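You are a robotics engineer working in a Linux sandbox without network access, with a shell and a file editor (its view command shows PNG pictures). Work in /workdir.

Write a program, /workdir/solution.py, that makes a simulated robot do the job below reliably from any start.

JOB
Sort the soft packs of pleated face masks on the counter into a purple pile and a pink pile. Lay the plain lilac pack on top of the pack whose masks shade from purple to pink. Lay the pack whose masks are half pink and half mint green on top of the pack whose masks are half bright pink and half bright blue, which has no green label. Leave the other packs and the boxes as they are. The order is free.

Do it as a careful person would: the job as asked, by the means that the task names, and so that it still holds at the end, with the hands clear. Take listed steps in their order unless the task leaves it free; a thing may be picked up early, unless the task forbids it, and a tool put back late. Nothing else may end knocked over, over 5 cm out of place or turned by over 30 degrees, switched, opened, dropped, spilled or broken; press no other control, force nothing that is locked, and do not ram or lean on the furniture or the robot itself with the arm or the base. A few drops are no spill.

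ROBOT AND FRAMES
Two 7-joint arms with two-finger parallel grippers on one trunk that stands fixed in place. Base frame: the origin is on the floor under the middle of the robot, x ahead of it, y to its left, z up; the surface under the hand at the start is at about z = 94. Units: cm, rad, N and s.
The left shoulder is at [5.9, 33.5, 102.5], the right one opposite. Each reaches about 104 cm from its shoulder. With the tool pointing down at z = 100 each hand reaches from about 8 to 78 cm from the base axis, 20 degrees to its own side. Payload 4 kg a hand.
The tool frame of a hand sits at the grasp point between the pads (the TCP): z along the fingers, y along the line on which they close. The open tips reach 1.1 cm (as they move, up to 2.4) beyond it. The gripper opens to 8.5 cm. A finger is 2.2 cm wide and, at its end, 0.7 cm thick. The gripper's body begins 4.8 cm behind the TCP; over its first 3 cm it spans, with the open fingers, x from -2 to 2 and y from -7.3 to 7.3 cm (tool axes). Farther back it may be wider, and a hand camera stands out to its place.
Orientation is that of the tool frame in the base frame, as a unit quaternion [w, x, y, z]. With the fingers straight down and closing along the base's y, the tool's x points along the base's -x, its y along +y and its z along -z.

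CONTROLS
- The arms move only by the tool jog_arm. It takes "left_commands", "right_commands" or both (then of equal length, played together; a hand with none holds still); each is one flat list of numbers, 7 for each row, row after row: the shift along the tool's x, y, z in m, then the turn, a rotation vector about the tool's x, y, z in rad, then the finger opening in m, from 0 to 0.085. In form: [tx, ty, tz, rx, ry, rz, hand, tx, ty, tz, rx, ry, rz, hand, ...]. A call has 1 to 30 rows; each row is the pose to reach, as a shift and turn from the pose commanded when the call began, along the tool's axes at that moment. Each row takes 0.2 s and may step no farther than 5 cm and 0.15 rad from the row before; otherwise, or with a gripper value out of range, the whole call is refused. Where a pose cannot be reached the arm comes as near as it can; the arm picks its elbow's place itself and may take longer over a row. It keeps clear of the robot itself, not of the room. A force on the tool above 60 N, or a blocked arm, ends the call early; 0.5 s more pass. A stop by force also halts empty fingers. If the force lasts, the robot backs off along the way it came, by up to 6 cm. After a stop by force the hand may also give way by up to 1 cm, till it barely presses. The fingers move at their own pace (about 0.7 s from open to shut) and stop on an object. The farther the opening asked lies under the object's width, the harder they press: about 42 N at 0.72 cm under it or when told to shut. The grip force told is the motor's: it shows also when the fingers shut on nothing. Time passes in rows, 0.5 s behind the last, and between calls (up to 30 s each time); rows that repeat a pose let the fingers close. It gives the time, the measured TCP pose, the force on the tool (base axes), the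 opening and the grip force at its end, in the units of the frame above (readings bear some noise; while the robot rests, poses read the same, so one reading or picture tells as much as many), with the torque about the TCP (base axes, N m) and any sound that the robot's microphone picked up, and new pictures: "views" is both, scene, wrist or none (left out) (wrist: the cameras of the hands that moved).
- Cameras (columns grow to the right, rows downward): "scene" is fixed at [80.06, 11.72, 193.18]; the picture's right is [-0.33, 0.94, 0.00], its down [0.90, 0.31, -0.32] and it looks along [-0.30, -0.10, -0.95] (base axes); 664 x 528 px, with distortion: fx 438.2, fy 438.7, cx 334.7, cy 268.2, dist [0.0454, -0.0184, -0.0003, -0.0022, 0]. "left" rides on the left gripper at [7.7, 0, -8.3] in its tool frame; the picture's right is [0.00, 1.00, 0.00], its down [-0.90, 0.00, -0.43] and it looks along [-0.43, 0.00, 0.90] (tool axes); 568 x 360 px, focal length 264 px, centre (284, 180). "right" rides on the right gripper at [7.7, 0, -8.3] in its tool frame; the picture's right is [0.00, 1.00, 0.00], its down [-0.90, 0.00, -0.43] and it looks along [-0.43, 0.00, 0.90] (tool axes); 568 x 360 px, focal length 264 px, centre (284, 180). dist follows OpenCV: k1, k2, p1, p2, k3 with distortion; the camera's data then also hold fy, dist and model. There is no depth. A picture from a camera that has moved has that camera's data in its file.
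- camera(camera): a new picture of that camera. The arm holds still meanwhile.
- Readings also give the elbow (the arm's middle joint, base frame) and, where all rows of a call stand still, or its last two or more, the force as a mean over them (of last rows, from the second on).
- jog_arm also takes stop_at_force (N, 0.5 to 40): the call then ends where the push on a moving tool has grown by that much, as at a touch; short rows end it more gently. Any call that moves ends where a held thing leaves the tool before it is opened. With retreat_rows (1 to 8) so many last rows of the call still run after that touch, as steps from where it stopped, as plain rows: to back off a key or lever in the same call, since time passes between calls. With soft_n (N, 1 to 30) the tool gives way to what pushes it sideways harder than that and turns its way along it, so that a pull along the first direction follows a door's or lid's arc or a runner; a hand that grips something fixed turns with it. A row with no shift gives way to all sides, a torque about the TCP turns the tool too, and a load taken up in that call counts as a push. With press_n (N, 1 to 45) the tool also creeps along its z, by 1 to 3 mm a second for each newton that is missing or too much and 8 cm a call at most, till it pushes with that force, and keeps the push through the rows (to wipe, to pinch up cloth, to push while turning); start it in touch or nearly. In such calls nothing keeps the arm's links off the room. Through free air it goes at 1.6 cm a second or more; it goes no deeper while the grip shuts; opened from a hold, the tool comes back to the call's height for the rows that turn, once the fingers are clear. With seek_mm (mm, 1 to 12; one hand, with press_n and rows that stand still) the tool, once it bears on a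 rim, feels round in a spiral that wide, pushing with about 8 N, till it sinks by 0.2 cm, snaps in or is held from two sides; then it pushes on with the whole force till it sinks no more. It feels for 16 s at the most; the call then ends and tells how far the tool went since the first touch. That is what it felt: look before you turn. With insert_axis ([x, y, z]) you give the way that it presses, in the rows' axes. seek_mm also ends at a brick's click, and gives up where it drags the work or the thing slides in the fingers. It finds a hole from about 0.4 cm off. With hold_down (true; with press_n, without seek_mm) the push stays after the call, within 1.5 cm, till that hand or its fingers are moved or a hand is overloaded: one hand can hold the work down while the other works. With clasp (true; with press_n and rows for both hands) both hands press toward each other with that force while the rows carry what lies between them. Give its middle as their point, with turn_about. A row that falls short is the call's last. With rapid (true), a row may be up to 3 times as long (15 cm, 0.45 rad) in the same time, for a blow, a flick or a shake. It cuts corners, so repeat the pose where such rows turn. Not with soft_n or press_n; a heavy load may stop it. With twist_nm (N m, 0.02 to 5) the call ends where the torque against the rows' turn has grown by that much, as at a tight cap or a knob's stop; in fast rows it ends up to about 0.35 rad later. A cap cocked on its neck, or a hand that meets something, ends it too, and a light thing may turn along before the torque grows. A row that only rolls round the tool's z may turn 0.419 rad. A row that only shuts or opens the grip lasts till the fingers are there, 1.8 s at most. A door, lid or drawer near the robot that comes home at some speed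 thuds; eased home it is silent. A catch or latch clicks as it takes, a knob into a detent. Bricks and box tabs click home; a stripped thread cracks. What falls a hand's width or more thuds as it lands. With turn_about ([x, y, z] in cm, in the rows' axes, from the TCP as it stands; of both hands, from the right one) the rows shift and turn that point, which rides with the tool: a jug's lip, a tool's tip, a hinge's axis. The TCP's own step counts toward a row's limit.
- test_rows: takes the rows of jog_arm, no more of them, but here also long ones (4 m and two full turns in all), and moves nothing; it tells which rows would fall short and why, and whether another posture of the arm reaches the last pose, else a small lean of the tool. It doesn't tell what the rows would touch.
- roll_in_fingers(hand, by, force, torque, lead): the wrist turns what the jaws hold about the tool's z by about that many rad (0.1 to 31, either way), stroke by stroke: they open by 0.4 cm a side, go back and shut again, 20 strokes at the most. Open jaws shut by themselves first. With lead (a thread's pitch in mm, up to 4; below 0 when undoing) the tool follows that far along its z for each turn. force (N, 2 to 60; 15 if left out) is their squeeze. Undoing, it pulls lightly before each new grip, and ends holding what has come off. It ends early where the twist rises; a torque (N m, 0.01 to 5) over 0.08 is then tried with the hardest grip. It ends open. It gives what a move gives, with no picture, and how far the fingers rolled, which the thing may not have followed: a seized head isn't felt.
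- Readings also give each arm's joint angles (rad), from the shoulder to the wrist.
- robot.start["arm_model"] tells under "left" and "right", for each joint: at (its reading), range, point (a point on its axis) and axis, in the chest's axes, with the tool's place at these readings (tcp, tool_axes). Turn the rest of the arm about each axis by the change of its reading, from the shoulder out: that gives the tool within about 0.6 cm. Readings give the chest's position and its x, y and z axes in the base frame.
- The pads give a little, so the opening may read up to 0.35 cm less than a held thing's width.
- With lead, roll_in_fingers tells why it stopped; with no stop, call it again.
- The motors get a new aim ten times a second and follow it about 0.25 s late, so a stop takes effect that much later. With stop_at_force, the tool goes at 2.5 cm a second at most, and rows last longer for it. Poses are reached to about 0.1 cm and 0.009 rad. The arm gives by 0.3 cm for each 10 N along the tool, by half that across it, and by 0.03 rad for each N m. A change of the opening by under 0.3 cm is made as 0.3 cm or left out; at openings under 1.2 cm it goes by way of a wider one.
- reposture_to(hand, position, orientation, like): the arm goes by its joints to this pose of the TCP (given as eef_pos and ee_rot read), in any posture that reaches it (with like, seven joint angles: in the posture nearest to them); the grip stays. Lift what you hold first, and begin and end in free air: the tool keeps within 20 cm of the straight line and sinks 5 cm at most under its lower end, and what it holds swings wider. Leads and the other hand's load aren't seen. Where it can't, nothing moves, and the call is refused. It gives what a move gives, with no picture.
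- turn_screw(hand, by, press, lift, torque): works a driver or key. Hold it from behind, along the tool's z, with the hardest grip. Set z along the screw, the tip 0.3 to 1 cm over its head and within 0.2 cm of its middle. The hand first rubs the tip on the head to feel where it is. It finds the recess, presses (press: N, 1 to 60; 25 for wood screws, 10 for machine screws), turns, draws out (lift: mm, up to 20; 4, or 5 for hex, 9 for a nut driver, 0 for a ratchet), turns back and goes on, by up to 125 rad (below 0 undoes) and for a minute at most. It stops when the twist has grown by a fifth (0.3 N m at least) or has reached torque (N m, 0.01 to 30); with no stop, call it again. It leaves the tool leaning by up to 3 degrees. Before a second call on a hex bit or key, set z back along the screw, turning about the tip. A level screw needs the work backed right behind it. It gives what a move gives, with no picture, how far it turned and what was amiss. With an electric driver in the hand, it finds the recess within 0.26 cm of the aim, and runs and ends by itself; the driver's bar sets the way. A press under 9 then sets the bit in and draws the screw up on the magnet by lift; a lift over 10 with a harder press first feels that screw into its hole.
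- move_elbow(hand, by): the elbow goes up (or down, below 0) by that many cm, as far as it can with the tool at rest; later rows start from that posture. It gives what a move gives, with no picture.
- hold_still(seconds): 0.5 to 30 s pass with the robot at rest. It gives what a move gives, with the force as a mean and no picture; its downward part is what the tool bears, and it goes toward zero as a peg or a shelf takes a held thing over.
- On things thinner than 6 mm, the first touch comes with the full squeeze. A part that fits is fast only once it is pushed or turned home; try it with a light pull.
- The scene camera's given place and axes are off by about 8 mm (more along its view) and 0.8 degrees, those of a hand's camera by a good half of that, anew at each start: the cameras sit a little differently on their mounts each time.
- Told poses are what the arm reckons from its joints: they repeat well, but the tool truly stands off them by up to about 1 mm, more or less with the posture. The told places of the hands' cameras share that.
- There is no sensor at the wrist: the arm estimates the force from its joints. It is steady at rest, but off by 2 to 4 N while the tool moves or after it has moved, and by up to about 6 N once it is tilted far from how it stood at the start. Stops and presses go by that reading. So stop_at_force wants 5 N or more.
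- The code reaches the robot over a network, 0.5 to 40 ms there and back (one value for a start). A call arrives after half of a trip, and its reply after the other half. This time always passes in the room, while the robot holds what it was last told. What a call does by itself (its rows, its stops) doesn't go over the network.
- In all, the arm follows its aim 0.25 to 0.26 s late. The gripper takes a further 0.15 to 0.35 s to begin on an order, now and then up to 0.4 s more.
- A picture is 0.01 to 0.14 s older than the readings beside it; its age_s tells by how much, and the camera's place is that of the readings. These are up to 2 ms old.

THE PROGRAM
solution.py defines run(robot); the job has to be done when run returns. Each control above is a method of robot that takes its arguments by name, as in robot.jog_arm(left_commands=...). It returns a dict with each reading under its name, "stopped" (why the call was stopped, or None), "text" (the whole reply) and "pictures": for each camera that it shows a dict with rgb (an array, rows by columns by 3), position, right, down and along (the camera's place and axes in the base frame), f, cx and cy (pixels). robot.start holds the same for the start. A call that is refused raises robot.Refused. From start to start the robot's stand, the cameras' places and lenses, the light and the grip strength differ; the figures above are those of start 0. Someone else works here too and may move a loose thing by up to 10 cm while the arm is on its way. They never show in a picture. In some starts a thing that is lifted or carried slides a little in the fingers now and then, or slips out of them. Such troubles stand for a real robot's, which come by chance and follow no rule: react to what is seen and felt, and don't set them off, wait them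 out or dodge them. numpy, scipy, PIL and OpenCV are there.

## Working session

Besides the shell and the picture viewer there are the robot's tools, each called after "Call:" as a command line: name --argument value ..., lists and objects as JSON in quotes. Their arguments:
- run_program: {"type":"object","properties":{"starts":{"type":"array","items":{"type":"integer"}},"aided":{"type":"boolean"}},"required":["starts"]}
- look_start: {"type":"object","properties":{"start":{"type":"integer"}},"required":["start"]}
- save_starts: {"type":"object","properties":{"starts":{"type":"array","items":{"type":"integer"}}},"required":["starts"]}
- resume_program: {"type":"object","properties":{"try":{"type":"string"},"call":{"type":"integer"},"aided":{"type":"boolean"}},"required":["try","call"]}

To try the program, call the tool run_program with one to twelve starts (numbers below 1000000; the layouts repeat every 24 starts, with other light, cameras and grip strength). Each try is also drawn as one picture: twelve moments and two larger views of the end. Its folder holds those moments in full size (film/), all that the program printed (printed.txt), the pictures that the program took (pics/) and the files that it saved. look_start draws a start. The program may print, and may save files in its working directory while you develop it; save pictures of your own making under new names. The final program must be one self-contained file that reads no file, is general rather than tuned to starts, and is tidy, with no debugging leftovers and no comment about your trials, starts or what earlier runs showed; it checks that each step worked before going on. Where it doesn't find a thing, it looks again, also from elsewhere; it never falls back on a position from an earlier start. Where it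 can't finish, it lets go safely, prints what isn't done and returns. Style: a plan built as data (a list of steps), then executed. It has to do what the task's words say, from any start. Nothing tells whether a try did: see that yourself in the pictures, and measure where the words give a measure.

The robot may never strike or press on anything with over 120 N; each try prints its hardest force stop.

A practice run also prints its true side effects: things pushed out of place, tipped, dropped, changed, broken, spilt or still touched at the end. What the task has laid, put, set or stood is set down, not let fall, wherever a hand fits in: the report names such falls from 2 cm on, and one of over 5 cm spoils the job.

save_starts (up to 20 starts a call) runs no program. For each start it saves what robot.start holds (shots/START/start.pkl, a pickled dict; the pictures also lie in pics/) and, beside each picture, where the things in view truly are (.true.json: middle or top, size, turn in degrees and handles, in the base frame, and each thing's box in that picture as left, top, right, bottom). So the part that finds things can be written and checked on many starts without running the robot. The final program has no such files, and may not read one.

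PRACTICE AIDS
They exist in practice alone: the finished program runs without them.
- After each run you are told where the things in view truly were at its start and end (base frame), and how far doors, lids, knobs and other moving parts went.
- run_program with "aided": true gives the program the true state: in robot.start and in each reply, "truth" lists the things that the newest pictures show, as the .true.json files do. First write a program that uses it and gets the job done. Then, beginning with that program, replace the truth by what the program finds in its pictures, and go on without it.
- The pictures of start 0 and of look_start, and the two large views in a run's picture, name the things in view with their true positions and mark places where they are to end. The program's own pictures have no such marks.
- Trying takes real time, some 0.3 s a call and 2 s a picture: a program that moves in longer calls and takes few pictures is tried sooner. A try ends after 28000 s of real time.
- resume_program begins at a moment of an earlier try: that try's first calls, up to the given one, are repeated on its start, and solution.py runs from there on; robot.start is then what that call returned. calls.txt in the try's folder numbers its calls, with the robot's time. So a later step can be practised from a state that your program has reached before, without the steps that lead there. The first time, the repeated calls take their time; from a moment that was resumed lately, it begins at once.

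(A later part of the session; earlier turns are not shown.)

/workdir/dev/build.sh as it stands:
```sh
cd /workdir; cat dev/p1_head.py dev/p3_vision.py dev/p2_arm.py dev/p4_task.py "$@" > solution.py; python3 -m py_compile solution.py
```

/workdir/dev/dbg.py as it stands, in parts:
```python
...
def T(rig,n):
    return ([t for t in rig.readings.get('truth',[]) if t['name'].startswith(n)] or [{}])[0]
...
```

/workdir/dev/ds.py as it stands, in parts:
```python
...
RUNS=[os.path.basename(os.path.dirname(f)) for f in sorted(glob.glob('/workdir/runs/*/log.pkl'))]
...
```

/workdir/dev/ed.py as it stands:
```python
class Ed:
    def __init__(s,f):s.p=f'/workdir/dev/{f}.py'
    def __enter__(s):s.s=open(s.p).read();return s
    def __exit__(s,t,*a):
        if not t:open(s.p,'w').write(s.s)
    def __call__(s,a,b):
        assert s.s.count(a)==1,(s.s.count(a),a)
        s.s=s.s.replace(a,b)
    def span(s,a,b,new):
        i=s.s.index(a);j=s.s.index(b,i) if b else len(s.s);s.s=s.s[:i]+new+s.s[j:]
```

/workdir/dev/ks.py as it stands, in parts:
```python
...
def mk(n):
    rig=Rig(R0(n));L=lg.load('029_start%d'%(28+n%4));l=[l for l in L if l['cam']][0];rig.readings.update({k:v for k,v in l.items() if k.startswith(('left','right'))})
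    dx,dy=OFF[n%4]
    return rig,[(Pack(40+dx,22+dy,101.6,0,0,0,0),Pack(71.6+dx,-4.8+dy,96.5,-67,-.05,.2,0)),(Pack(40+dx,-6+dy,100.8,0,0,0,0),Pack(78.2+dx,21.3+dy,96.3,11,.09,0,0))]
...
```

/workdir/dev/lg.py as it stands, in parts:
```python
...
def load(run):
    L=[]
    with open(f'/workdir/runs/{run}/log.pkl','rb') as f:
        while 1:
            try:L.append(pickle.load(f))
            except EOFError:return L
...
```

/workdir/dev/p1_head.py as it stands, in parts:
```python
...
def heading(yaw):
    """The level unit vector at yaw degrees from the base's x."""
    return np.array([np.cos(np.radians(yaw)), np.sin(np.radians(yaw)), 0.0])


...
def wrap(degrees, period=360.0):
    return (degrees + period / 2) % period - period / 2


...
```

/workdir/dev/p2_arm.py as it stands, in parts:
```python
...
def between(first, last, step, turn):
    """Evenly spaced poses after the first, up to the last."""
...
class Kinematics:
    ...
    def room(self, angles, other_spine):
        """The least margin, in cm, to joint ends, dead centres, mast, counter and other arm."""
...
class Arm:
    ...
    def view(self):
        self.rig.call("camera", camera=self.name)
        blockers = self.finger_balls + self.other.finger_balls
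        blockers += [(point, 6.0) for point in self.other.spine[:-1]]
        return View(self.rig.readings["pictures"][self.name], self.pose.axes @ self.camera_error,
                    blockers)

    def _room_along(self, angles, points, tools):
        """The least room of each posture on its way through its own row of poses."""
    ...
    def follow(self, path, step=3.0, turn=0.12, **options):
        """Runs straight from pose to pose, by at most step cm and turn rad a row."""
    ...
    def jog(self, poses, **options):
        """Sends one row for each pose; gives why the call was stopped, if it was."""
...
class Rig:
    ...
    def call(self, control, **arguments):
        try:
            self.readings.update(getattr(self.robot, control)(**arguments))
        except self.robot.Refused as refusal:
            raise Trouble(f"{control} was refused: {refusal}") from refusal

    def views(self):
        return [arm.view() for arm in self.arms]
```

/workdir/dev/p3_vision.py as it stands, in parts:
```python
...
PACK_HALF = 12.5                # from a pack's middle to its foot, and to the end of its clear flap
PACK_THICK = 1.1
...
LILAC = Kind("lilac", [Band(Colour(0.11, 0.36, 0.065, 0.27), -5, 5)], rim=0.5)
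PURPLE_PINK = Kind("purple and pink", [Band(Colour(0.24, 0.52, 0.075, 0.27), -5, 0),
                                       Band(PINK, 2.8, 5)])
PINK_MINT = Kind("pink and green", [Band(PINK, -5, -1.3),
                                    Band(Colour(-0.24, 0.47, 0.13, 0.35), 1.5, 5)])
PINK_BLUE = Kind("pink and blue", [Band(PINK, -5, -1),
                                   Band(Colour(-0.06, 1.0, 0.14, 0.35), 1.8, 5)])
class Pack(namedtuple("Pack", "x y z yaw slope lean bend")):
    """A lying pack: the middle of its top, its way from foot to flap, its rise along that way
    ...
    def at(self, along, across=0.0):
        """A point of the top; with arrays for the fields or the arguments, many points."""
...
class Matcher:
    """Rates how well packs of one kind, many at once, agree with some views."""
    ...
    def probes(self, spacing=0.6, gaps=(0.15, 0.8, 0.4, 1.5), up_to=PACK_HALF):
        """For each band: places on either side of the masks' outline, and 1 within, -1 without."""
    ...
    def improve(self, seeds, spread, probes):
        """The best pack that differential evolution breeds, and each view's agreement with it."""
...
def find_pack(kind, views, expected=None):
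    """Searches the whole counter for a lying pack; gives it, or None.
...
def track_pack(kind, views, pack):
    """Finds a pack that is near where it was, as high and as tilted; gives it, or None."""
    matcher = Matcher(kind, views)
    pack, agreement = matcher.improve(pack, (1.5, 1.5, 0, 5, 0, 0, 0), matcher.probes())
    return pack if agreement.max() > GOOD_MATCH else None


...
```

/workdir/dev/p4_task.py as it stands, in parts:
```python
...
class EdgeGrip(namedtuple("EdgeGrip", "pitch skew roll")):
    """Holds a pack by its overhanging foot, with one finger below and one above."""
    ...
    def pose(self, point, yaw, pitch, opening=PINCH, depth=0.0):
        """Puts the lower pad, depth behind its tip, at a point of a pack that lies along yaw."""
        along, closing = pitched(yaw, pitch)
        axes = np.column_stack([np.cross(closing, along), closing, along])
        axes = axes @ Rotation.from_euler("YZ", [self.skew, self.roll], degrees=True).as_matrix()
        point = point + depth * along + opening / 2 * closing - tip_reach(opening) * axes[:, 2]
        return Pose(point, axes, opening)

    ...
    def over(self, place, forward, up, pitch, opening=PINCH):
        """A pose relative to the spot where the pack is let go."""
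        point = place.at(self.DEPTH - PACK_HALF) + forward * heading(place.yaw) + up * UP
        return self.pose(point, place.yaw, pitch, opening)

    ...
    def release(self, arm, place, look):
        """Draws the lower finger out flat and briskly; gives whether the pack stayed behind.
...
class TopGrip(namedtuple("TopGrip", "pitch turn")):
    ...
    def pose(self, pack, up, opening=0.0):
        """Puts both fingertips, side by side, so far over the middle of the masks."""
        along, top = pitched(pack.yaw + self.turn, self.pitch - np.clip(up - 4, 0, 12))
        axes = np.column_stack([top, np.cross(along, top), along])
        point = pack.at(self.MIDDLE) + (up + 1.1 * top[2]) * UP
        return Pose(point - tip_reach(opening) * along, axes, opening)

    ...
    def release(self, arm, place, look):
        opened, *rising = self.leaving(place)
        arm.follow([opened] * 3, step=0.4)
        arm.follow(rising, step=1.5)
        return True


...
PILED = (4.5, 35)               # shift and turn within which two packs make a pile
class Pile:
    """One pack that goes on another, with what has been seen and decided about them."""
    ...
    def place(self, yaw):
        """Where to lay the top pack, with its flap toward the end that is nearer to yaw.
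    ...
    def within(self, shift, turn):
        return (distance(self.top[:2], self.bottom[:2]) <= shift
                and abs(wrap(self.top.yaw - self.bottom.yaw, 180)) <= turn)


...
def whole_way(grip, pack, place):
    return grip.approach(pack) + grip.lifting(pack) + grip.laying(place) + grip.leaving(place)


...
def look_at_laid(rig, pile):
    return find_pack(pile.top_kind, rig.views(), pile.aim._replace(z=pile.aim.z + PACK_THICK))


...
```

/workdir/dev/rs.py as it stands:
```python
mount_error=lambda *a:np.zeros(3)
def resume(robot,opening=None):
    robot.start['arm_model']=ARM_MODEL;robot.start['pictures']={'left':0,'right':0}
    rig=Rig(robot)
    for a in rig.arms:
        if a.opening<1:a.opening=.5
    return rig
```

```bash
cd /workdir; grep GRIP runs/036*/trace.txt | cut -c10- | sed 's/.trace.txt:GRIP//' | tr '\n' ';'; echo; sed -n 8,36p runs/036_start47/trace.txt | cut -c1-140; echo; grep -A26 "GRIP right" runs/036_start45/trace.txt | head -30| cut -c1-140; echo;  grep -A36 "GRIP right" runs/036_start46/trace.txt | grep "fit\|take" | cut -c1-140
```

```text
start40 left EdgeGrip [ 50   0 180];start40 right EdgeGrip [42  4  0];start41 left EdgeGrip [ 42   0 180];start41 right EdgeGrip [35  4  0];start42 left EdgeGrip [ 42   0 180];start42 right EdgeGrip [35  0  0];start43 left EdgeGrip [ 50   0 180];start43 left EdgeGrip [ 42   0 180];start43 left EdgeGrip [ 42   0 180];start43 left TopGrip [65  0];start43 right EdgeGrip [35  0  0];start44 left EdgeGrip [ 50   0 180];start44 right EdgeGrip [50  0  0];start45 left EdgeGrip [ 35   0 180];start45 right EdgeGrip [42  0  0];start45 left TopGrip [55  0];start46 left EdgeGrip [ 42   4 180];start46 right EdgeGrip [35  0  0];start47 left EdgeGrip [ 35   4 180];start47 left TopGrip [45  0];start47 right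 TopGrip [55 20];start47 right TopGrip [45 20];start47 right TopGrip [65 20];start47 right EdgeGrip [35  0  0];
   fit 8 lilac [ 39.9  16.6 102.3   0.2] [-0.02  0.   -0.03  9.    0.88  0.63] foot [ 27.41  16.53 102.65]
9 take jog_ 21.3 left [ 32.4  20.4 111.1] op 8.53 F [0.9, -2.0, -1.8] 
   fit 11 lilac [ 39.7  16.6 102.3   1.2] [-0.02  0.   -0.03  9.    0.65  0.64] foot [ 27.21  16.34 102.65]
12 take jog_ 23.4 left [ 27.4  16.3 104. ] op 8.53 F [1.0, -1.4, -1.4] 
   fit 13 lilac [ 40.   17.3 101.3   1.8] [-0.02  0.01 -0.03  9.    0.43  0.69] foot [ 27.47  16.87 101.68]
14 take jog_ 24.9 left [ 31.9  16.9 102.9] op 8.53 F [1.6, -2.6, -1.2] 
15 take jog_ 29.2 left [ 28.9  16.7 103.4] op 0.15 F [-0.1, -2.4, -1.5] 
16 lift jog_ 34.5 left [ 46.7  17.3 127.6] op 0.15 F [1.4, -4.3, -2.9] 
   fit 17 lilac [85.3 35.2 85.7 20.1] [-0.03  0.14 -0.14  9.    0.36] foot [73.63 30.86 86.66]
18 carry jog_ 39.2 left [ 74.3 -13.4 117.9] op 0.15 F [1.9, -0.9, 0.3] 
   fit 20 purple and pink [ 71.7 -10.2  96.4 114.1] [ 0.14 -0.23 -0.83  9.    0.08  0.69] foot [ 76.39 -20.74  98.07]
21 lay jog_ 44.7 left [ 67.9   0.2 101.1] op 0.15 F [2.3, -0.8, 1.5] 
   fit 23 lilac [ 71.  -10.6  99.6 -72.5] [ 0.05  0.16 -0.84  9.    0.46  0.51] foot [ 67.56   0.41 102.4 ]
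24 let_go jog_ 47.7 left [ 68.3  -0.8 105.1] op 4.12 F [1.7, -2.7, 0.5] 
25 let_go jog_ 48.7 left [ 65.3   6.2 103.3] op 4.12 F [3.8, -2.5, -0.1] 
   fit 27 lilac [ 68.5  -6.7  98.3 -74.3] [-0.05  0.15 -0.52  9.    0.59  0.5 ] foot [ 65.21   4.97 100.99]
28 let_go jog_ 51.8 left [ 65.1   6.5 118.8] op 4.12 F [2.0, 0.0, -0.6] 
29 inspect jog_ 53.3 left [ 65.1   6.5 118.8] op 8.53 F [2.1, 0.5, 0.5] 
30 inspect repo 62.2 left [ 42.8  45.9 128.9] op 8.53 F [2.9, -2.8, 0.1] 
   fit 32 lilac [ 69.3  -6.6  97.2 -76.8] [ 0.1   0.24 -0.14  9.    0.63  0.53] foot [66.42  5.52 96.49]
   fit 32 purple and pink [ 75.6 -17.9  95.4 115.5] [ 0.13 -0.23  0.67  9.    0.43  0.36] foot [ 80.73 -28.64  91.06]
   fit 34 lilac [ 69.2  -6.6  97.3 -76.5] [ 0.09  0.23 -0.05  9.    0.63  0.52] foot [66.28  5.53 96.41]
   fit 34 purple and pink [ 75.8 -19.   95.6 118.2] [ 0.37 -0.28 -0.16  9.    0.65  0.25] foot [ 81.73 -29.97  91.61]
35 choose_grip repo 68.8 left [ 68.4  -3.2 116.8] op 8.53 F [1.7, -1.7, -0.4] 
GRIP left TopGrip [45  0]
   fit 37 lilac [ 68.7  -6.8  97.5 -72.5] [ 0.01  0.27 -0.64  9.    0.4   0.65] foot [ 65.16   4.6  100.02]
38 take jog_ 71.4 left [ 67.7  -3.7 100.5] op 7.05 F [0.0, -0.9, 0.8] 
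39 take jog_ 75.3 left [67.8 -3.6 97.4] op 7.05 F [3.0, 0.6, 1.6] 
40 take jog_ 80.8 left [67.7 -3.1 97.1] op 0.12 F [2.9, -1.1, 8.7] 

GRIP right EdgeGrip [42  0  0]
   fit 38 pink and green [ 35.3 -10.6 100.5  -0. ] [-0.03 -0.03 -0.1   9.    0.74  0.75] foot [ 22.81 -10.57 101.24]
39 take jog_ 71.9 right [ 28.2 -14.5 109. ] op 8.51 F [-2.4, 0.5, -1.4] 
   fit 41 pink and green [ 35.2 -10.6 100.5  -0.4] [-0.03 -0.03 -0.1   9.    0.82  0.73] foot [ 22.71 -10.48 101.24]
42 take jog_ 74.0 right [ 23.1 -10.5 102. ] op 8.51 F [-1.2, 0.4, -1.0] 
   fit 43 pink and green [ 35.1 -10.3 100.4   1.4] [-0.03 -0.03 -0.1   9.    0.75  0.53] foot [ 22.58 -10.62 101.17]
44 take jog_ 75.3 right [ 26.8 -10.5 101.9] op 8.51 F [-2.0, 0.6, -1.9] 
45 take jog_ 79.6 right [ 23.5 -10.6 102.8] op 0.26 F [-1.6, 1.6, -1.8] 
46 lift jog_ 84.9 right [ 41.3 -10.1 126.8] op 0.23 F [-1.2, -0.3, -3.0] 
   fit 47 pink and green [74.1 25.  99.9  7.2] [-0.05 -0.09  0.33  9.    0.24] foot [61.89 23.46 99.17]
48 carry jog_ 89.5 right [ 77.   17.3 121.1] op 0.23 F [-1.7, 0.2, -2.6] 
   fit 50 pink and blue [  72.9   16.7   96.2 -169.1] [-0.06  0.03 -0.32  9.    0.82  0.22] foot [85.06 19.06 98.26]
51 lay jog_ 95.8 right [62.2 14.4 99.2] op 0.2 F [-0.8, -0.4, -1.0] 
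   fit 53 pink and green [73.  17.8 97.3 15.1] [ 0.08 -0.08 -1.05  9.    0.66  0.56] foot [ 62.36  14.95 100.44]
54 let_go jog_ 98.9 right [ 63.1  14.6 102.8] op 4.12 F [-1.9, 0.1, -1.8] 
55 let_go jog_ 99.8 right [ 55.7  13.2 101.1] op 4.12 F [-1.0, -0.6, -2.4] 
   fit 57 pink and green [72.6 17.8 97.4 18.6] [ 0.07 -0.11  0.04  9.    0.77  0.82] foot [60.76 13.86 96.36]
58 let_go jog_ 102.9 right [ 55.5  13.1 116.6] op 4.09 F [-1.3, 1.2, -1.0] 
59 inspect jog_ 104.3 right [ 55.6  13.1 117. ] op 8.51 F [-1.3, 0.3, -1.2] 
60 inspect repo 110.1 right [ 42.8 -41.5 129. ] op 8.51 F [-0.9, -0.8, -1.7] 
   fit 62 pink and green [72.9 17.6 97.1 17.3] [ 0.09 -0.07 -0.26  9.    0.69  0.66] foot [61.05 13.89 97.09]
   fit 62 pink and blue [  76.6   14.7   97.8 -145.8] [0.22 0.18 0.05 9.   0.15 0.46] foot [86.97 21.75 94.77]
   fit 64 pink and green [73.  17.7 97.1 18.7] [ 0.07 -0.08 -0.21  9.    0.7   0.65] foot [61.23 13.67 97.11]
   fit 64 pink and blue [  76.4   14.6   97.8 -145.7] [0.22 0.19 0.02 9.   0.15 0.46] foot [86.78 21.64 94.94]
65 choose_grip repo 117.2 left [ 69.9  16.6 116.8] op 8.48 F [-0.4, -0.4, 0.1] 
GRIP left TopGrip [55  0]
   fit 67 pink and green [72.8 17.2 97.5 18.5] [ 0.08 -0.04 -0.23  9.    0.74  0.7 ] foot [61.05 13.24 97.54]

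   fit 38 pink and green [ 45.2 -10.8 100.5   0.2] [-0.03 -0.05 -0.01  9.    0.74  0.68] foot [ 32.66 -10.8  100.94]
39 take jog_ 74.5 right [ 37.8 -14.8 109.1] op 8.51 F [-2.5, -0.1, 0.7] 
   fit 41 pink and green [ 45.2 -10.7 100.5   0.5] [-0.03 -0.05 -0.01  9.    0.6   0.75] foot [ 32.73 -10.81 100.94]
42 take jog_ 76.6 right [ 33.  -10.7 102.3] op 8.51 F [-1.9, -0.2, 0.9] 
   fit 43 pink and green [ 45.  -10.6 100.9   2.3] [-0.03 -0.01 -0.01  9.    0.45  0.43] foot [ 32.52 -11.11 101.3 ]
44 take jog_ 77.8 right [ 36.5 -11.1 102.6] op 8.51 F [-1.9, -0.5, 1.7] 
45 take jog_ 82.1 right [ 33.4 -11.  103. ] op 0.16 F [-1.3, 0.9, 0.4] 
   fit 47 pink and green [  79.7   19.5   99.9 -173.2] [ 0.03 -0.02 -0.16  9.    0.18] foot [ 92.04  20.93 100.19]
   fit 50 pink and blue [  83.    16.7   96.5 -169. ] [-0.08  0.03 -0.1   9.    0.81  0.08] foot [95.23 19.09 97.9 ]
   fit 53 pink and green [85.5 19.1 96.6 16.3] [ 0.03 -0.11 -0.32  9.    0.54  0.48] foot [73.69 15.63 97.58]
   fit 58 pink and green [81.5 17.6 97.  14.8] [-0.   -0.09 -0.43  9.    0.69  0.36] foot [69.69 14.47 98.82]
   fit 62 pink and green [81.  17.1 96.6 20.2] [ 0.08 -0.17 -0.2   9.    0.71  0.54] foot [69.35 12.82 96.46]
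   fit 67 pink and green [80.8 17.4 97.2 20.1] [ 0.06 -0.12 -0.03  9.    0.76  0.57] foot [69.1  13.14 96.54]
   fit 67 pink and blue [  83.1   16.5   94.5 -168.8] [-0.34  0.08  0.27  9.    0.27  0.33] foot [95.24 18.86 97.54]
   fit 69 lilac [ 77.   -9.8  97.3 -76.4] [ 0.03  0.25 -0.08  9.    0.6   0.29] foot [74.07  2.36 97.29]
   fit 69 purple and pink [ 76.5  -9.5  96.2 113.8] [ 0.08 -0.18 -0.61  9.    0.2   0.19] foot [ 81.31 -20.46  97.7 ]
```

```bash
cd /workdir && cat > dev/xb.py <<'E'
def show(rig,tag):
    rig.call('camera',camera='right');t=T(rig,'lilac');k=np.array(t['corners']);a=rig.arms[0];p=a.pose;tip=p.point+2.3*p.axes[:,2];k=k[np.argsort(np.linalg.norm(k-tip,axis=1))];f=k[:2].mean(0);e=k[0]-k[1]
    print(tag,t['centre'],'depth %.1f'%((tip-f)@p.axes[:,2]),'piv %.0f'%np.degrees(np.arctan(e@p.axes[:,2]/(e@p.axes[:,0]))),'footz %.1f'%f[2])
def setup(robot):
    rig=resume(robot);STEP[0]='let_go';p=Pile(LILAC,PURPLE_PINK);p.bottom=Pack(71.7,-10.2,96.4,114.1,.14,-.23,0);return rig,rig.arms[0],EdgeGrip(35,4,180),p.place(-66)
E
cat > dev/xc.py <<'E'
def run(robot):
    rig,a,g,P=setup(robot);o=lambda *r:g.over(P,*r);show(rig,'0')
    a.follow([o(0,1.7,36,3)]*4,step=1.5);show(rig,'open');a.view()
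    a.jog(between(a.pose,o(.2,3,20,4),1.5,.07));show(rig,'tilt');a.view()
    a.jog([o(-11,6,20,4)]*2,rapid=True);show(rig,'out');a.view()
E
sh dev/build.sh dev/dbg.py dev/am.py dev/rs.py dev/xb.py dev/xc.py; cd dev; cat > ks2.py <<'E'
from ks import *
np.set_printoptions(precision=2,suppress=True,linewidth=200)
L=lg.load('036_start43');rig,J=mk(3)
for l in L:
  if l['step']=='choose_grip' and l['control']=='reposture_to':
    rig.readings.update({k:v for k,v in l.items() if k.startswith(('left','right'))});a=rig.arms[0];pit=np.degrees(np.arcsin(-a.pose.axes[2,2]))
    if pit>52:break
    path=[a.pose]+whole_way(EdgeGrip(pit,0,180),*J[0]);P=np.array([[p.point for p in path]]);A=np.array([[p.axes for p in path]])
    print(a.angles,np.array([a._room_along(a.angles,P[:,:i],A[:,:i])[0] for i in range(1,len(path)+1)]).round(1))
E
python3 ks2.py; grep "fit.*lilac\|choose" ../runs/036_start43/trace.txt | head -9 | cut -c1-130
```

```text
[[-1.03  0.39 -2.7   1.83  0.87  1.71 -0.03]] [4.  4.  4.  4.  4.  4.  4.  4.  4.  4.  4.  4.  2.2 2.2 2.2 2.2 2.2 2.2 2.2 2.2 1.8 0.4 0.4]
[[-1.02  0.37 -2.78  1.91  0.95  1.74 -0.14]] [3.3 3.1 3.1 3.1 2.1 2.1 2.1 2.1 2.1 2.1 2.1 2.1 2.1 2.1 2.1 2.1 2.1 2.1 2.1 2.1 1.8 0.4 0.4]
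[[-1.03  0.37 -2.78  1.91  0.95  1.74 -0.14]] [3.3 3.1 3.1 3.1 2.1 2.1 2.1 2.1 2.1 2.1 2.1 2.1 2.1 2.1 2.1 2.1 2.1 2.1 2.1 2.1 1.8 0.4 0.4]
   fit 6 lilac [ 40.2  16.4 102.1   0.3] [-0.03  0.01 -0.17  9.    0.55  0.64] foot [ 27.73  16.34 103.19]
7 choose_grip repo 20.5 left [ 28.3  16.3 120.8] op 8.53 F [2.7, -1.2, 0.2] 
   fit 9 lilac [ 39.9  16.7 102.    0.5] [-0.    0.02 -0.1   9.    0.82  0.62] foot [ 27.4   16.6  102.42]
   fit 12 lilac [ 40.2  16.4 102.1   0.4] [-0.03  0.02 -0.16  9.    0.56  0.64] foot [ 27.78  16.32 103.16]
13 choose_grip repo 31.4 left [ 28.1  16.3 121.3] op 8.53 F [2.7, -0.9, 1.0] 
   fit 15 lilac [ 39.8  16.7 102.    0.4] [ 0.    0.02 -0.1   9.    0.83  0.61] foot [ 27.35  16.6  102.43]
   fit 18 lilac [ 40.2  16.4 102.    0.2] [-0.03  0.03 -0.17  9.    0.56  0.64] foot [ 27.76  16.3  103.19]
19 choose_grip repo 42.2 left [ 28.1  16.2 121.4] op 8.53 F [2.4, -0.7, 0.5] 
   fit 21 lilac [ 39.9  16.7 102.    0.5] [-0.    0.02 -0.1   9.    0.84  0.62] foot [ 27.37  16.56 102.49]
```

Call:
resume_program --try "036_start47" --call 23 --aided true

```text
start 47: the program ran to its end; ended at 49 s after 10 calls; force stops 0; side effects: none; picture: runs/037_start47/film.png
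truly, at the start (base frame, cm): lilac mask pack middle [40.0, 17.0, 101.3], turned -90.0 degrees; purple and pink mask pack middle [71.6, -9.8, 96.2], turned 23.0 degrees; pink and green mask pack middle [40.1, -11.0, 100.5], turned -90.0 degrees; pink and blue mask pack middle [78.2, 16.3, 96.0], turned 101.0 degrees; soap box middle [38.5, 17.0, 99.1], turned -90.0 degrees; soap box middle [45.5, 17.0, 99.1], turned -90.0 degrees; soap box middle [38.5, 17.0, 95.7], turned -90.0 degrees; soap box middle [45.5, 17.0, 95.7], turned -90.0 degrees; pink sweets box middle [38.5, -11.0, 96.7], turned 0.0 degrees; berry chew bar middle [43.0, -11.0, 95.2], turned 1.0 degrees; kitchen scale tare button middle [45.9, 37.5, 95.9], slid to -0.0 (shut 0.0, open 0.2); kitchen scale middle [54.5, 43.0, 94.9], turned -90.0 degrees; green-label mask pack middle [74.4, 27.8, 95.2], turned 95.0 degrees; green-label mask pack middle [72.0, -2.1, 95.5], turned 6.0 degrees
truly, at the end (base frame, cm): lilac mask pack middle [70.1, -7.6, 97.4]; purple and pink mask pack middle [71.6, -9.8, 96.2], turned 23.0 degrees; pink and green mask pack middle [40.1, -11.0, 100.5], turned -90.0 degrees; pink and blue mask pack middle [78.2, 16.3, 96.0], turned 101.0 degrees; green-label mask pack middle [72.0, -2.1, 95.5], turned 6.0 degrees; soap box middle [45.5, 17.0, 99.1], turned -90.0 degrees; soap box middle [45.5, 17.0, 95.7], turned -90.0 degrees; green-label mask pack middle [74.4, 27.8, 95.2], turned 95.0 degrees; white mask pack middle [85.8, 1.5, 95.3], turned -167.0 degrees; soap box middle [38.5, 17.0, 99.1], turned -90.0 degrees; white mask pack middle [87.1, 18.7, 95.8], turned -170.0 degrees; soap box middle [38.5, 17.0, 95.7], turned -90.0 degrees; kids mask pack middle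 [83.2, -11.2, 96.5], turned 128.0 degrees; berry chew bar middle [40.5, -11.0, 95.2], turned 0.0 degrees; pink sweets box middle [38.5, -11.0, 96.7], turned 0.0 degrees; berry chew bar middle [38.0, -11.0, 95.2], turned -1.0 degrees
truly, parts that move: kitchen scale tare button slides from 0 (shut) to 2 (open) mm: -0 at the start, -0 to -0 on the way, -0 at the end
0 [71.3, -9.8, 98.7] depth 3.0 piv -7 footz 101.7
open [71.2, -10.0, 98.7] depth 3.0 piv -6 footz 101.4
tilt [71.2, -9.9, 99.0] depth 3.0 piv -10 footz 102.3
out [70.1, -7.6, 97.4] depth -7.0 piv -8 footz 96.8
```

```bash
cd /workdir && cat > dev/xc.py <<'E'
def run(robot):
    rig,a,g,P=setup(robot);o=lambda *r:g.over(P,*r)
    a.follow([o(-.3,1.4,38,3)]*4,step=1.5);show(rig,'open')
    a.jog(between(a.pose,o(-1,1.4,48,4),1,.07));show(rig,'tilt48')
    a.jog(between(a.pose,o(-1.3,1.4,54,4.5),1,.07));show(rig,'tilt54')
    a.jog([o(-8.5,1.8,54,4.5)]*2,rapid=True);show(rig,'out')
E
sh dev/build.sh dev/dbg.py dev/am.py dev/rs.py dev/xb.py dev/xc.py
```

```text
(no output)
```

Call:
resume_program --try "036_start47" --call 23 --aided true

```text
start 47: the program ran to its end; ended at 49 s after 8 calls; force stops 0; side effects: none; picture: runs/038_start47/film.png
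truly, at the start (base frame, cm): lilac mask pack middle [40.0, 17.0, 101.3], turned -90.0 degrees; purple and pink mask pack middle [71.6, -9.8, 96.2], turned 23.0 degrees; pink and green mask pack middle [40.1, -11.0, 100.5], turned -90.0 degrees; pink and blue mask pack middle [78.2, 16.3, 96.0], turned 101.0 degrees; soap box middle [38.5, 17.0, 99.1], turned -90.0 degrees; soap box middle [45.5, 17.0, 99.1], turned -90.0 degrees; soap box middle [38.5, 17.0, 95.7], turned -90.0 degrees; soap box middle [45.5, 17.0, 95.7], turned -90.0 degrees; pink sweets box middle [38.5, -11.0, 96.7], turned 0.0 degrees; berry chew bar middle [43.0, -11.0, 95.2], turned 1.0 degrees; kitchen scale tare button middle [45.9, 37.5, 95.9], slid to -0.0 (shut 0.0, open 0.2); kitchen scale middle [54.5, 43.0, 94.9], turned -90.0 degrees; green-label mask pack middle [74.4, 27.8, 95.2], turned 95.0 degrees; green-label mask pack middle [72.0, -2.1, 95.5], turned 6.0 degrees
truly, at the end (base frame, cm): lilac mask pack middle [71.1, -9.8, 98.0]; purple and pink mask pack middle [71.6, -9.8, 96.2], turned 23.0 degrees; pink and green mask pack middle [40.1, -11.0, 100.5], turned -90.0 degrees; pink and blue mask pack middle [78.2, 16.3, 96.0], turned 101.0 degrees; green-label mask pack middle [72.0, -2.1, 95.5], turned 6.0 degrees; white mask pack middle [85.8, 1.5, 95.3], turned -167.0 degrees; soap box middle [45.5, 17.0, 99.1], turned -90.0 degrees; soap box middle [45.5, 17.0, 95.7], turned -90.0 degrees; green-label mask pack middle [74.4, 27.8, 95.2], turned 95.0 degrees; kids mask pack middle [83.2, -11.2, 96.5], turned 128.0 degrees; white mask pack middle [87.1, 18.7, 95.8], turned -170.0 degrees; soap box middle [38.5, 17.0, 99.1], turned -90.0 degrees; soap box middle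 [38.5, 17.0, 95.7], turned -90.0 degrees; berry chew bar middle [40.5, -11.0, 95.2], turned 0.0 degrees; pink sweets box middle [38.5, -11.0, 96.7], turned 0.0 degrees; black cloth mask pack middle [80.0, 15.0, 68.3], turned -90.0 degrees
truly, parts that move: kitchen scale tare button slides from 0 (shut) to 2 (open) mm: -0 at the start, -0 to -0 on the way, -0 at the end
open [71.2, -10.0, 98.6] depth 2.7 piv -5 footz 101.0
tilt48 [71.2, -10.0, 98.6] depth 2.4 piv -4 footz 100.9
tilt54 [71.2, -10.0, 98.6] depth 2.4 piv -3 footz 101.0
out [71.1, -9.8, 98.0] depth -4.8 piv -1 footz 97.2
```

```bash
cd /workdir/dev; python3 - <<'E'
from ed import Ed
with Ed('p4_task') as R:
    R.span("    LEAVE = [","\n\n    @classmethod",'''    LEAVE = [(-0.3, 1.4, 38, 3), (-1.3, 1.4, 54, 4.5), (-8.5, 1.8, 54, 4.5), (-9, 18, 45, 4.5)]
    UNHOOK = [(0, 1.7, 36, 3), (0.6, 4.8, 21, 4), (-7, 4.5, 24, 4), (-8, 18, 35, 4)]''')
    R.span('''    def release(self, arm, place, look):
        """Draws''','class TopGrip','''    def release(self, arm, place, look, hooked=False):
        """Tips the foot off the lower finger and draws back briskly; gives whether it came off.

        A foot that follows has hooked on the pad and is pinched again. Held higher on a flat
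        finger, it lifts off the pad.
        """
        rows = self.UNHOOK if hooked else self.LEAVE
        opened, tipped, out, above = [self.over(place, *row) for row in rows]
        arm.follow([opened] * 4 + [tipped], step=1.5, turn=0.07)
        arm.follow([out, out], step=10.0, turn=0.3, rapid=True)
        pack = look()
        if pack and (place.at(0) - pack.at(0)) @ heading(place.yaw) > 5.5:
            arm.follow([self.over(place, *rows[2][:3])] * 4, step=0.3)
            return False
        arm.follow([above], step=1.5)
        return True


''')
    R("    def release(self, arm, place, look):\n","    def release(self, arm, place, look, hooked=False):\n")
    R('''    for _ in range(3):
        if pile.grip.release(pile.arm, pile.aim, lambda: look_at_laid(rig, pile)):''','''    for hooked in (False, True, True):
        if pile.grip.release(pile.arm, pile.aim, lambda: look_at_laid(rig, pile), hooked):''')
    R('''    return find_pack(pile.top_kind, rig.views(), pile.aim._replace(z=pile.aim.z + PACK_THICK))
''','''    """Finds the top pack on its pile, with its foot raised by the hand; gives it, or None."""
    expected = pile.aim._replace(z=pile.aim.z + PACK_THICK, bend=-0.5)
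    return track_pack(pile.top_kind, rig.views(), expected)
''')
    R.span('''        bottom = find_pack(pile.bottom_kind, views, pile.bottom)
        pile.top, pile.bottom''','''    missing = pile''','''        pile.top = top or pile.top
        covered = top and pile.bottom and pile.within(PACK_HALF, 90)
        bottom = pile.bottom if covered else find_pack(pile.bottom_kind, views, pile.bottom)
        pile.bottom = bottom or pile.bottom
        pile.done = bool(covered) and pile.within(*PILED)
        if top and bottom:
            return
''')
    R("PILED = (4.5, 35) ","PILED = (5.0, 35) ")
    R("pile.failures < 3","pile.failures < 4")
    R("MAX_FAILURES = 5","MAX_FAILURES = 6")
with Ed('p3_vision') as R:
    R("(1.5, 1.5, 0, 5, 0, 0, 0)","(3, 3, 0, 8, 0, 0, 0)")
    R('''        oddness = ((packs[:, 4:] / (1, 1, 4)) ** 2).sum(1)
''','''        slope, lean, bend = packs[:, 4:].T
        oddness = slope ** 2 + lean ** 2 + np.maximum(bend / 4, -bend) ** 2
''')
    R("less a little for lying askew or bent.","less a little for tilting, sagging or curling up.")
with Ed('p2_arm') as R:
    R("tool, 2)\n","tool, 3)\n")
    R("np.where(miss < 1.2, self.joints.room(angles, other), -1)","np.where(miss < 0.5, self.joints.room(angles, other), -9)")
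    R("[0] > 0.3","[0] > self.LEAST_ROOM - 1.5")
E
cat > lt.py <<'E'
"""look_at_laid against the truth"""
from vt import *
import lg,sys
for r in [r for r in RUNS if r[:3] in sys.argv[1:]]:
    L=lg.load(r);n=int(r.split('start')[1]);B={}
    for i,l in enumerate(L[:-1]):
        if l['cam']=='left' and L[i+1]['cam']=='right':
            if l['step']=='survey' and not B:
                V=[view(n,l),view(n,L[i+1])];B={h:find_pack(k,V) for h,k in(('left',PURPLE_PINK),('right',PINK_BLUE))};o=[r,np.array(B['left'][2:]),np.array(B['right'][2:])]
            if l['step']=='lay':
                h='left' if l['left_opening']<1 else 'right';b=B[h];k,tn,bn=(LILAC,'lilac','purple') if h=='left' else(PINK_MINT,'pink and g','pink and b')
                t=T(l,tn) or T(L[i+1],tn);tb=T(l,bn) or T(L[i+1],bn)
                if not tb:continue
                e=b._replace(z=b.z+1.1,yaw=wrap(b.yaw+180),slope=-b.slope,lean=-b.lean,bend=-.5);V=[view(n,l),view(n,L[i+1])];tr=np.subtract(t['centre'],tb['centre'])[:2];o+=['\n  ',h,tr]
                for W in(V,[V[h=='left']]):
                    m=Matcher(k,W);p,s=m.improve(e,(3,3,0,8,0,0,0),m.probes());o+=['err',np.subtract(p,b)[:2]-tr,'%.0f'%wrap(p.yaw-e.yaw),s]
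    print(*o)
E
python3 lt.py 029
```

```text
029_start28 [ 96.64 112.87   0.05  -0.2   -0.1 ] [  96.09 -168.67   -0.08    0.04   -0.15] 
   left [-0.2  0.3] err [ 0.24 -0.72] -1 [0.27 0.4 ] err [ 0.53 -0.2 ] -4 [0.48] 
   right [-0.3  0.6] err [1.04 0.53] 1 [0.54 0.46] err [-0.07  0.47] 5 [0.59]
029_start29 [ 97.1  112.51   0.04  -0.18  -0.06] [  96.67 -169.18   -0.09    0.04   -0.04] 
   left [-0.9  0.1] err [ 0.13 -0.96] 4 [0.35 0.43] err [ 0.38 -0.24] -1 [0.55] 
   right [-0.3 -0.2] err [-0.24  0.58] 2 [0.61 0.23] err [-0.19  0.54] 2 [0.62]
029_start30 [ 96.48 112.74   0.1   -0.21  -0.5 ] [  96.25 -168.9    -0.1     0.05    0.05] 
   left [-0.3  0.1] err [ 0.31 -0.47] 7 [0.28 0.45] err [ 0.43 -0.06] 5 [0.47] 
   right [0.3 0. ] err [0.71 0.91] -0 [0.48 0.38] err [0.78 0.51] 3 [0.6]
029_start31 [ 96.37 114.5    0.15  -0.19  -0.15] [  96.4  -168.56   -0.09    0.04    0.07] 
   left [-1.3 -0.3] err [ 0.22 -0.44] 5 [0.34 0.47] err [-0.75 -0.29] -4 [0.53] 
   right [-0.3 -0.1] err [0.82 0.89] -0 [0.52 0.37] err [0.76 0.42] 2 [0.6]
029_start32 [ 96.13 112.16   0.05  -0.19  -0.16] [  95.29 -169.85   -0.11    0.05   -0.1 ] 
   left [-2.2 -1.3] err [ 0.41 -0.38] -5 [0.45 0.42] err [-0.42 -0.57] -5 [0.51] 
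   right [ 0.6 -0.3] err [0.48 0.17] 2 [0.63 0.18] err [0.37 0.12] 4 [0.65]
029_start33 [ 97.14 112.86   0.02  -0.18   0.12] [  96.6  -168.4    -0.08    0.02   -0.13] 
   left [ 0.1 -0.1] err [-1.14 -1.13] 1 [0.43 0.4 ] err [ 0.24 -0.75] -3 [0.46] 
   right [-0.8  0.6] err [-0.57  0.45] 3 [0.51 0.42] err [-0.42  0.5 ] 2 [0.52]
029_start34 [ 96.46 113.1    0.06  -0.21  -0.18] [  96.16 -168.84   -0.09    0.02   -0.02] 
   left [-1.5  0.3] err [ 0.53 -0.54] -5 [0.25 0.52] err [ 0.43 -0.4 ] -6 [0.53] 
   left [-1.1  0.8] err [ 0.44 -0.36] -10 [0.23 0.55] err [ 0.36 -0.37] -11 [0.56] 
   left [-3.2  0.8] err [-0.41 -1.15] -27 [0.26 0.48] err [-0.36 -1.16] -30 [0.51] 
   right [0.6 0.6] err [-0.8  -0.08] -9 [0.44 0.37] err [-0.91 -0.03] -9 [0.45]
029_start35 [ 96.65 112.64   0.1   -0.19  -0.48] [  96.63 -168.57   -0.09    0.05   -0.11] 
   right [-0.5  0.1] err [-0.    0.61] 5 [0.54 0.24] err [0.17 0.37] 3 [0.59]
```

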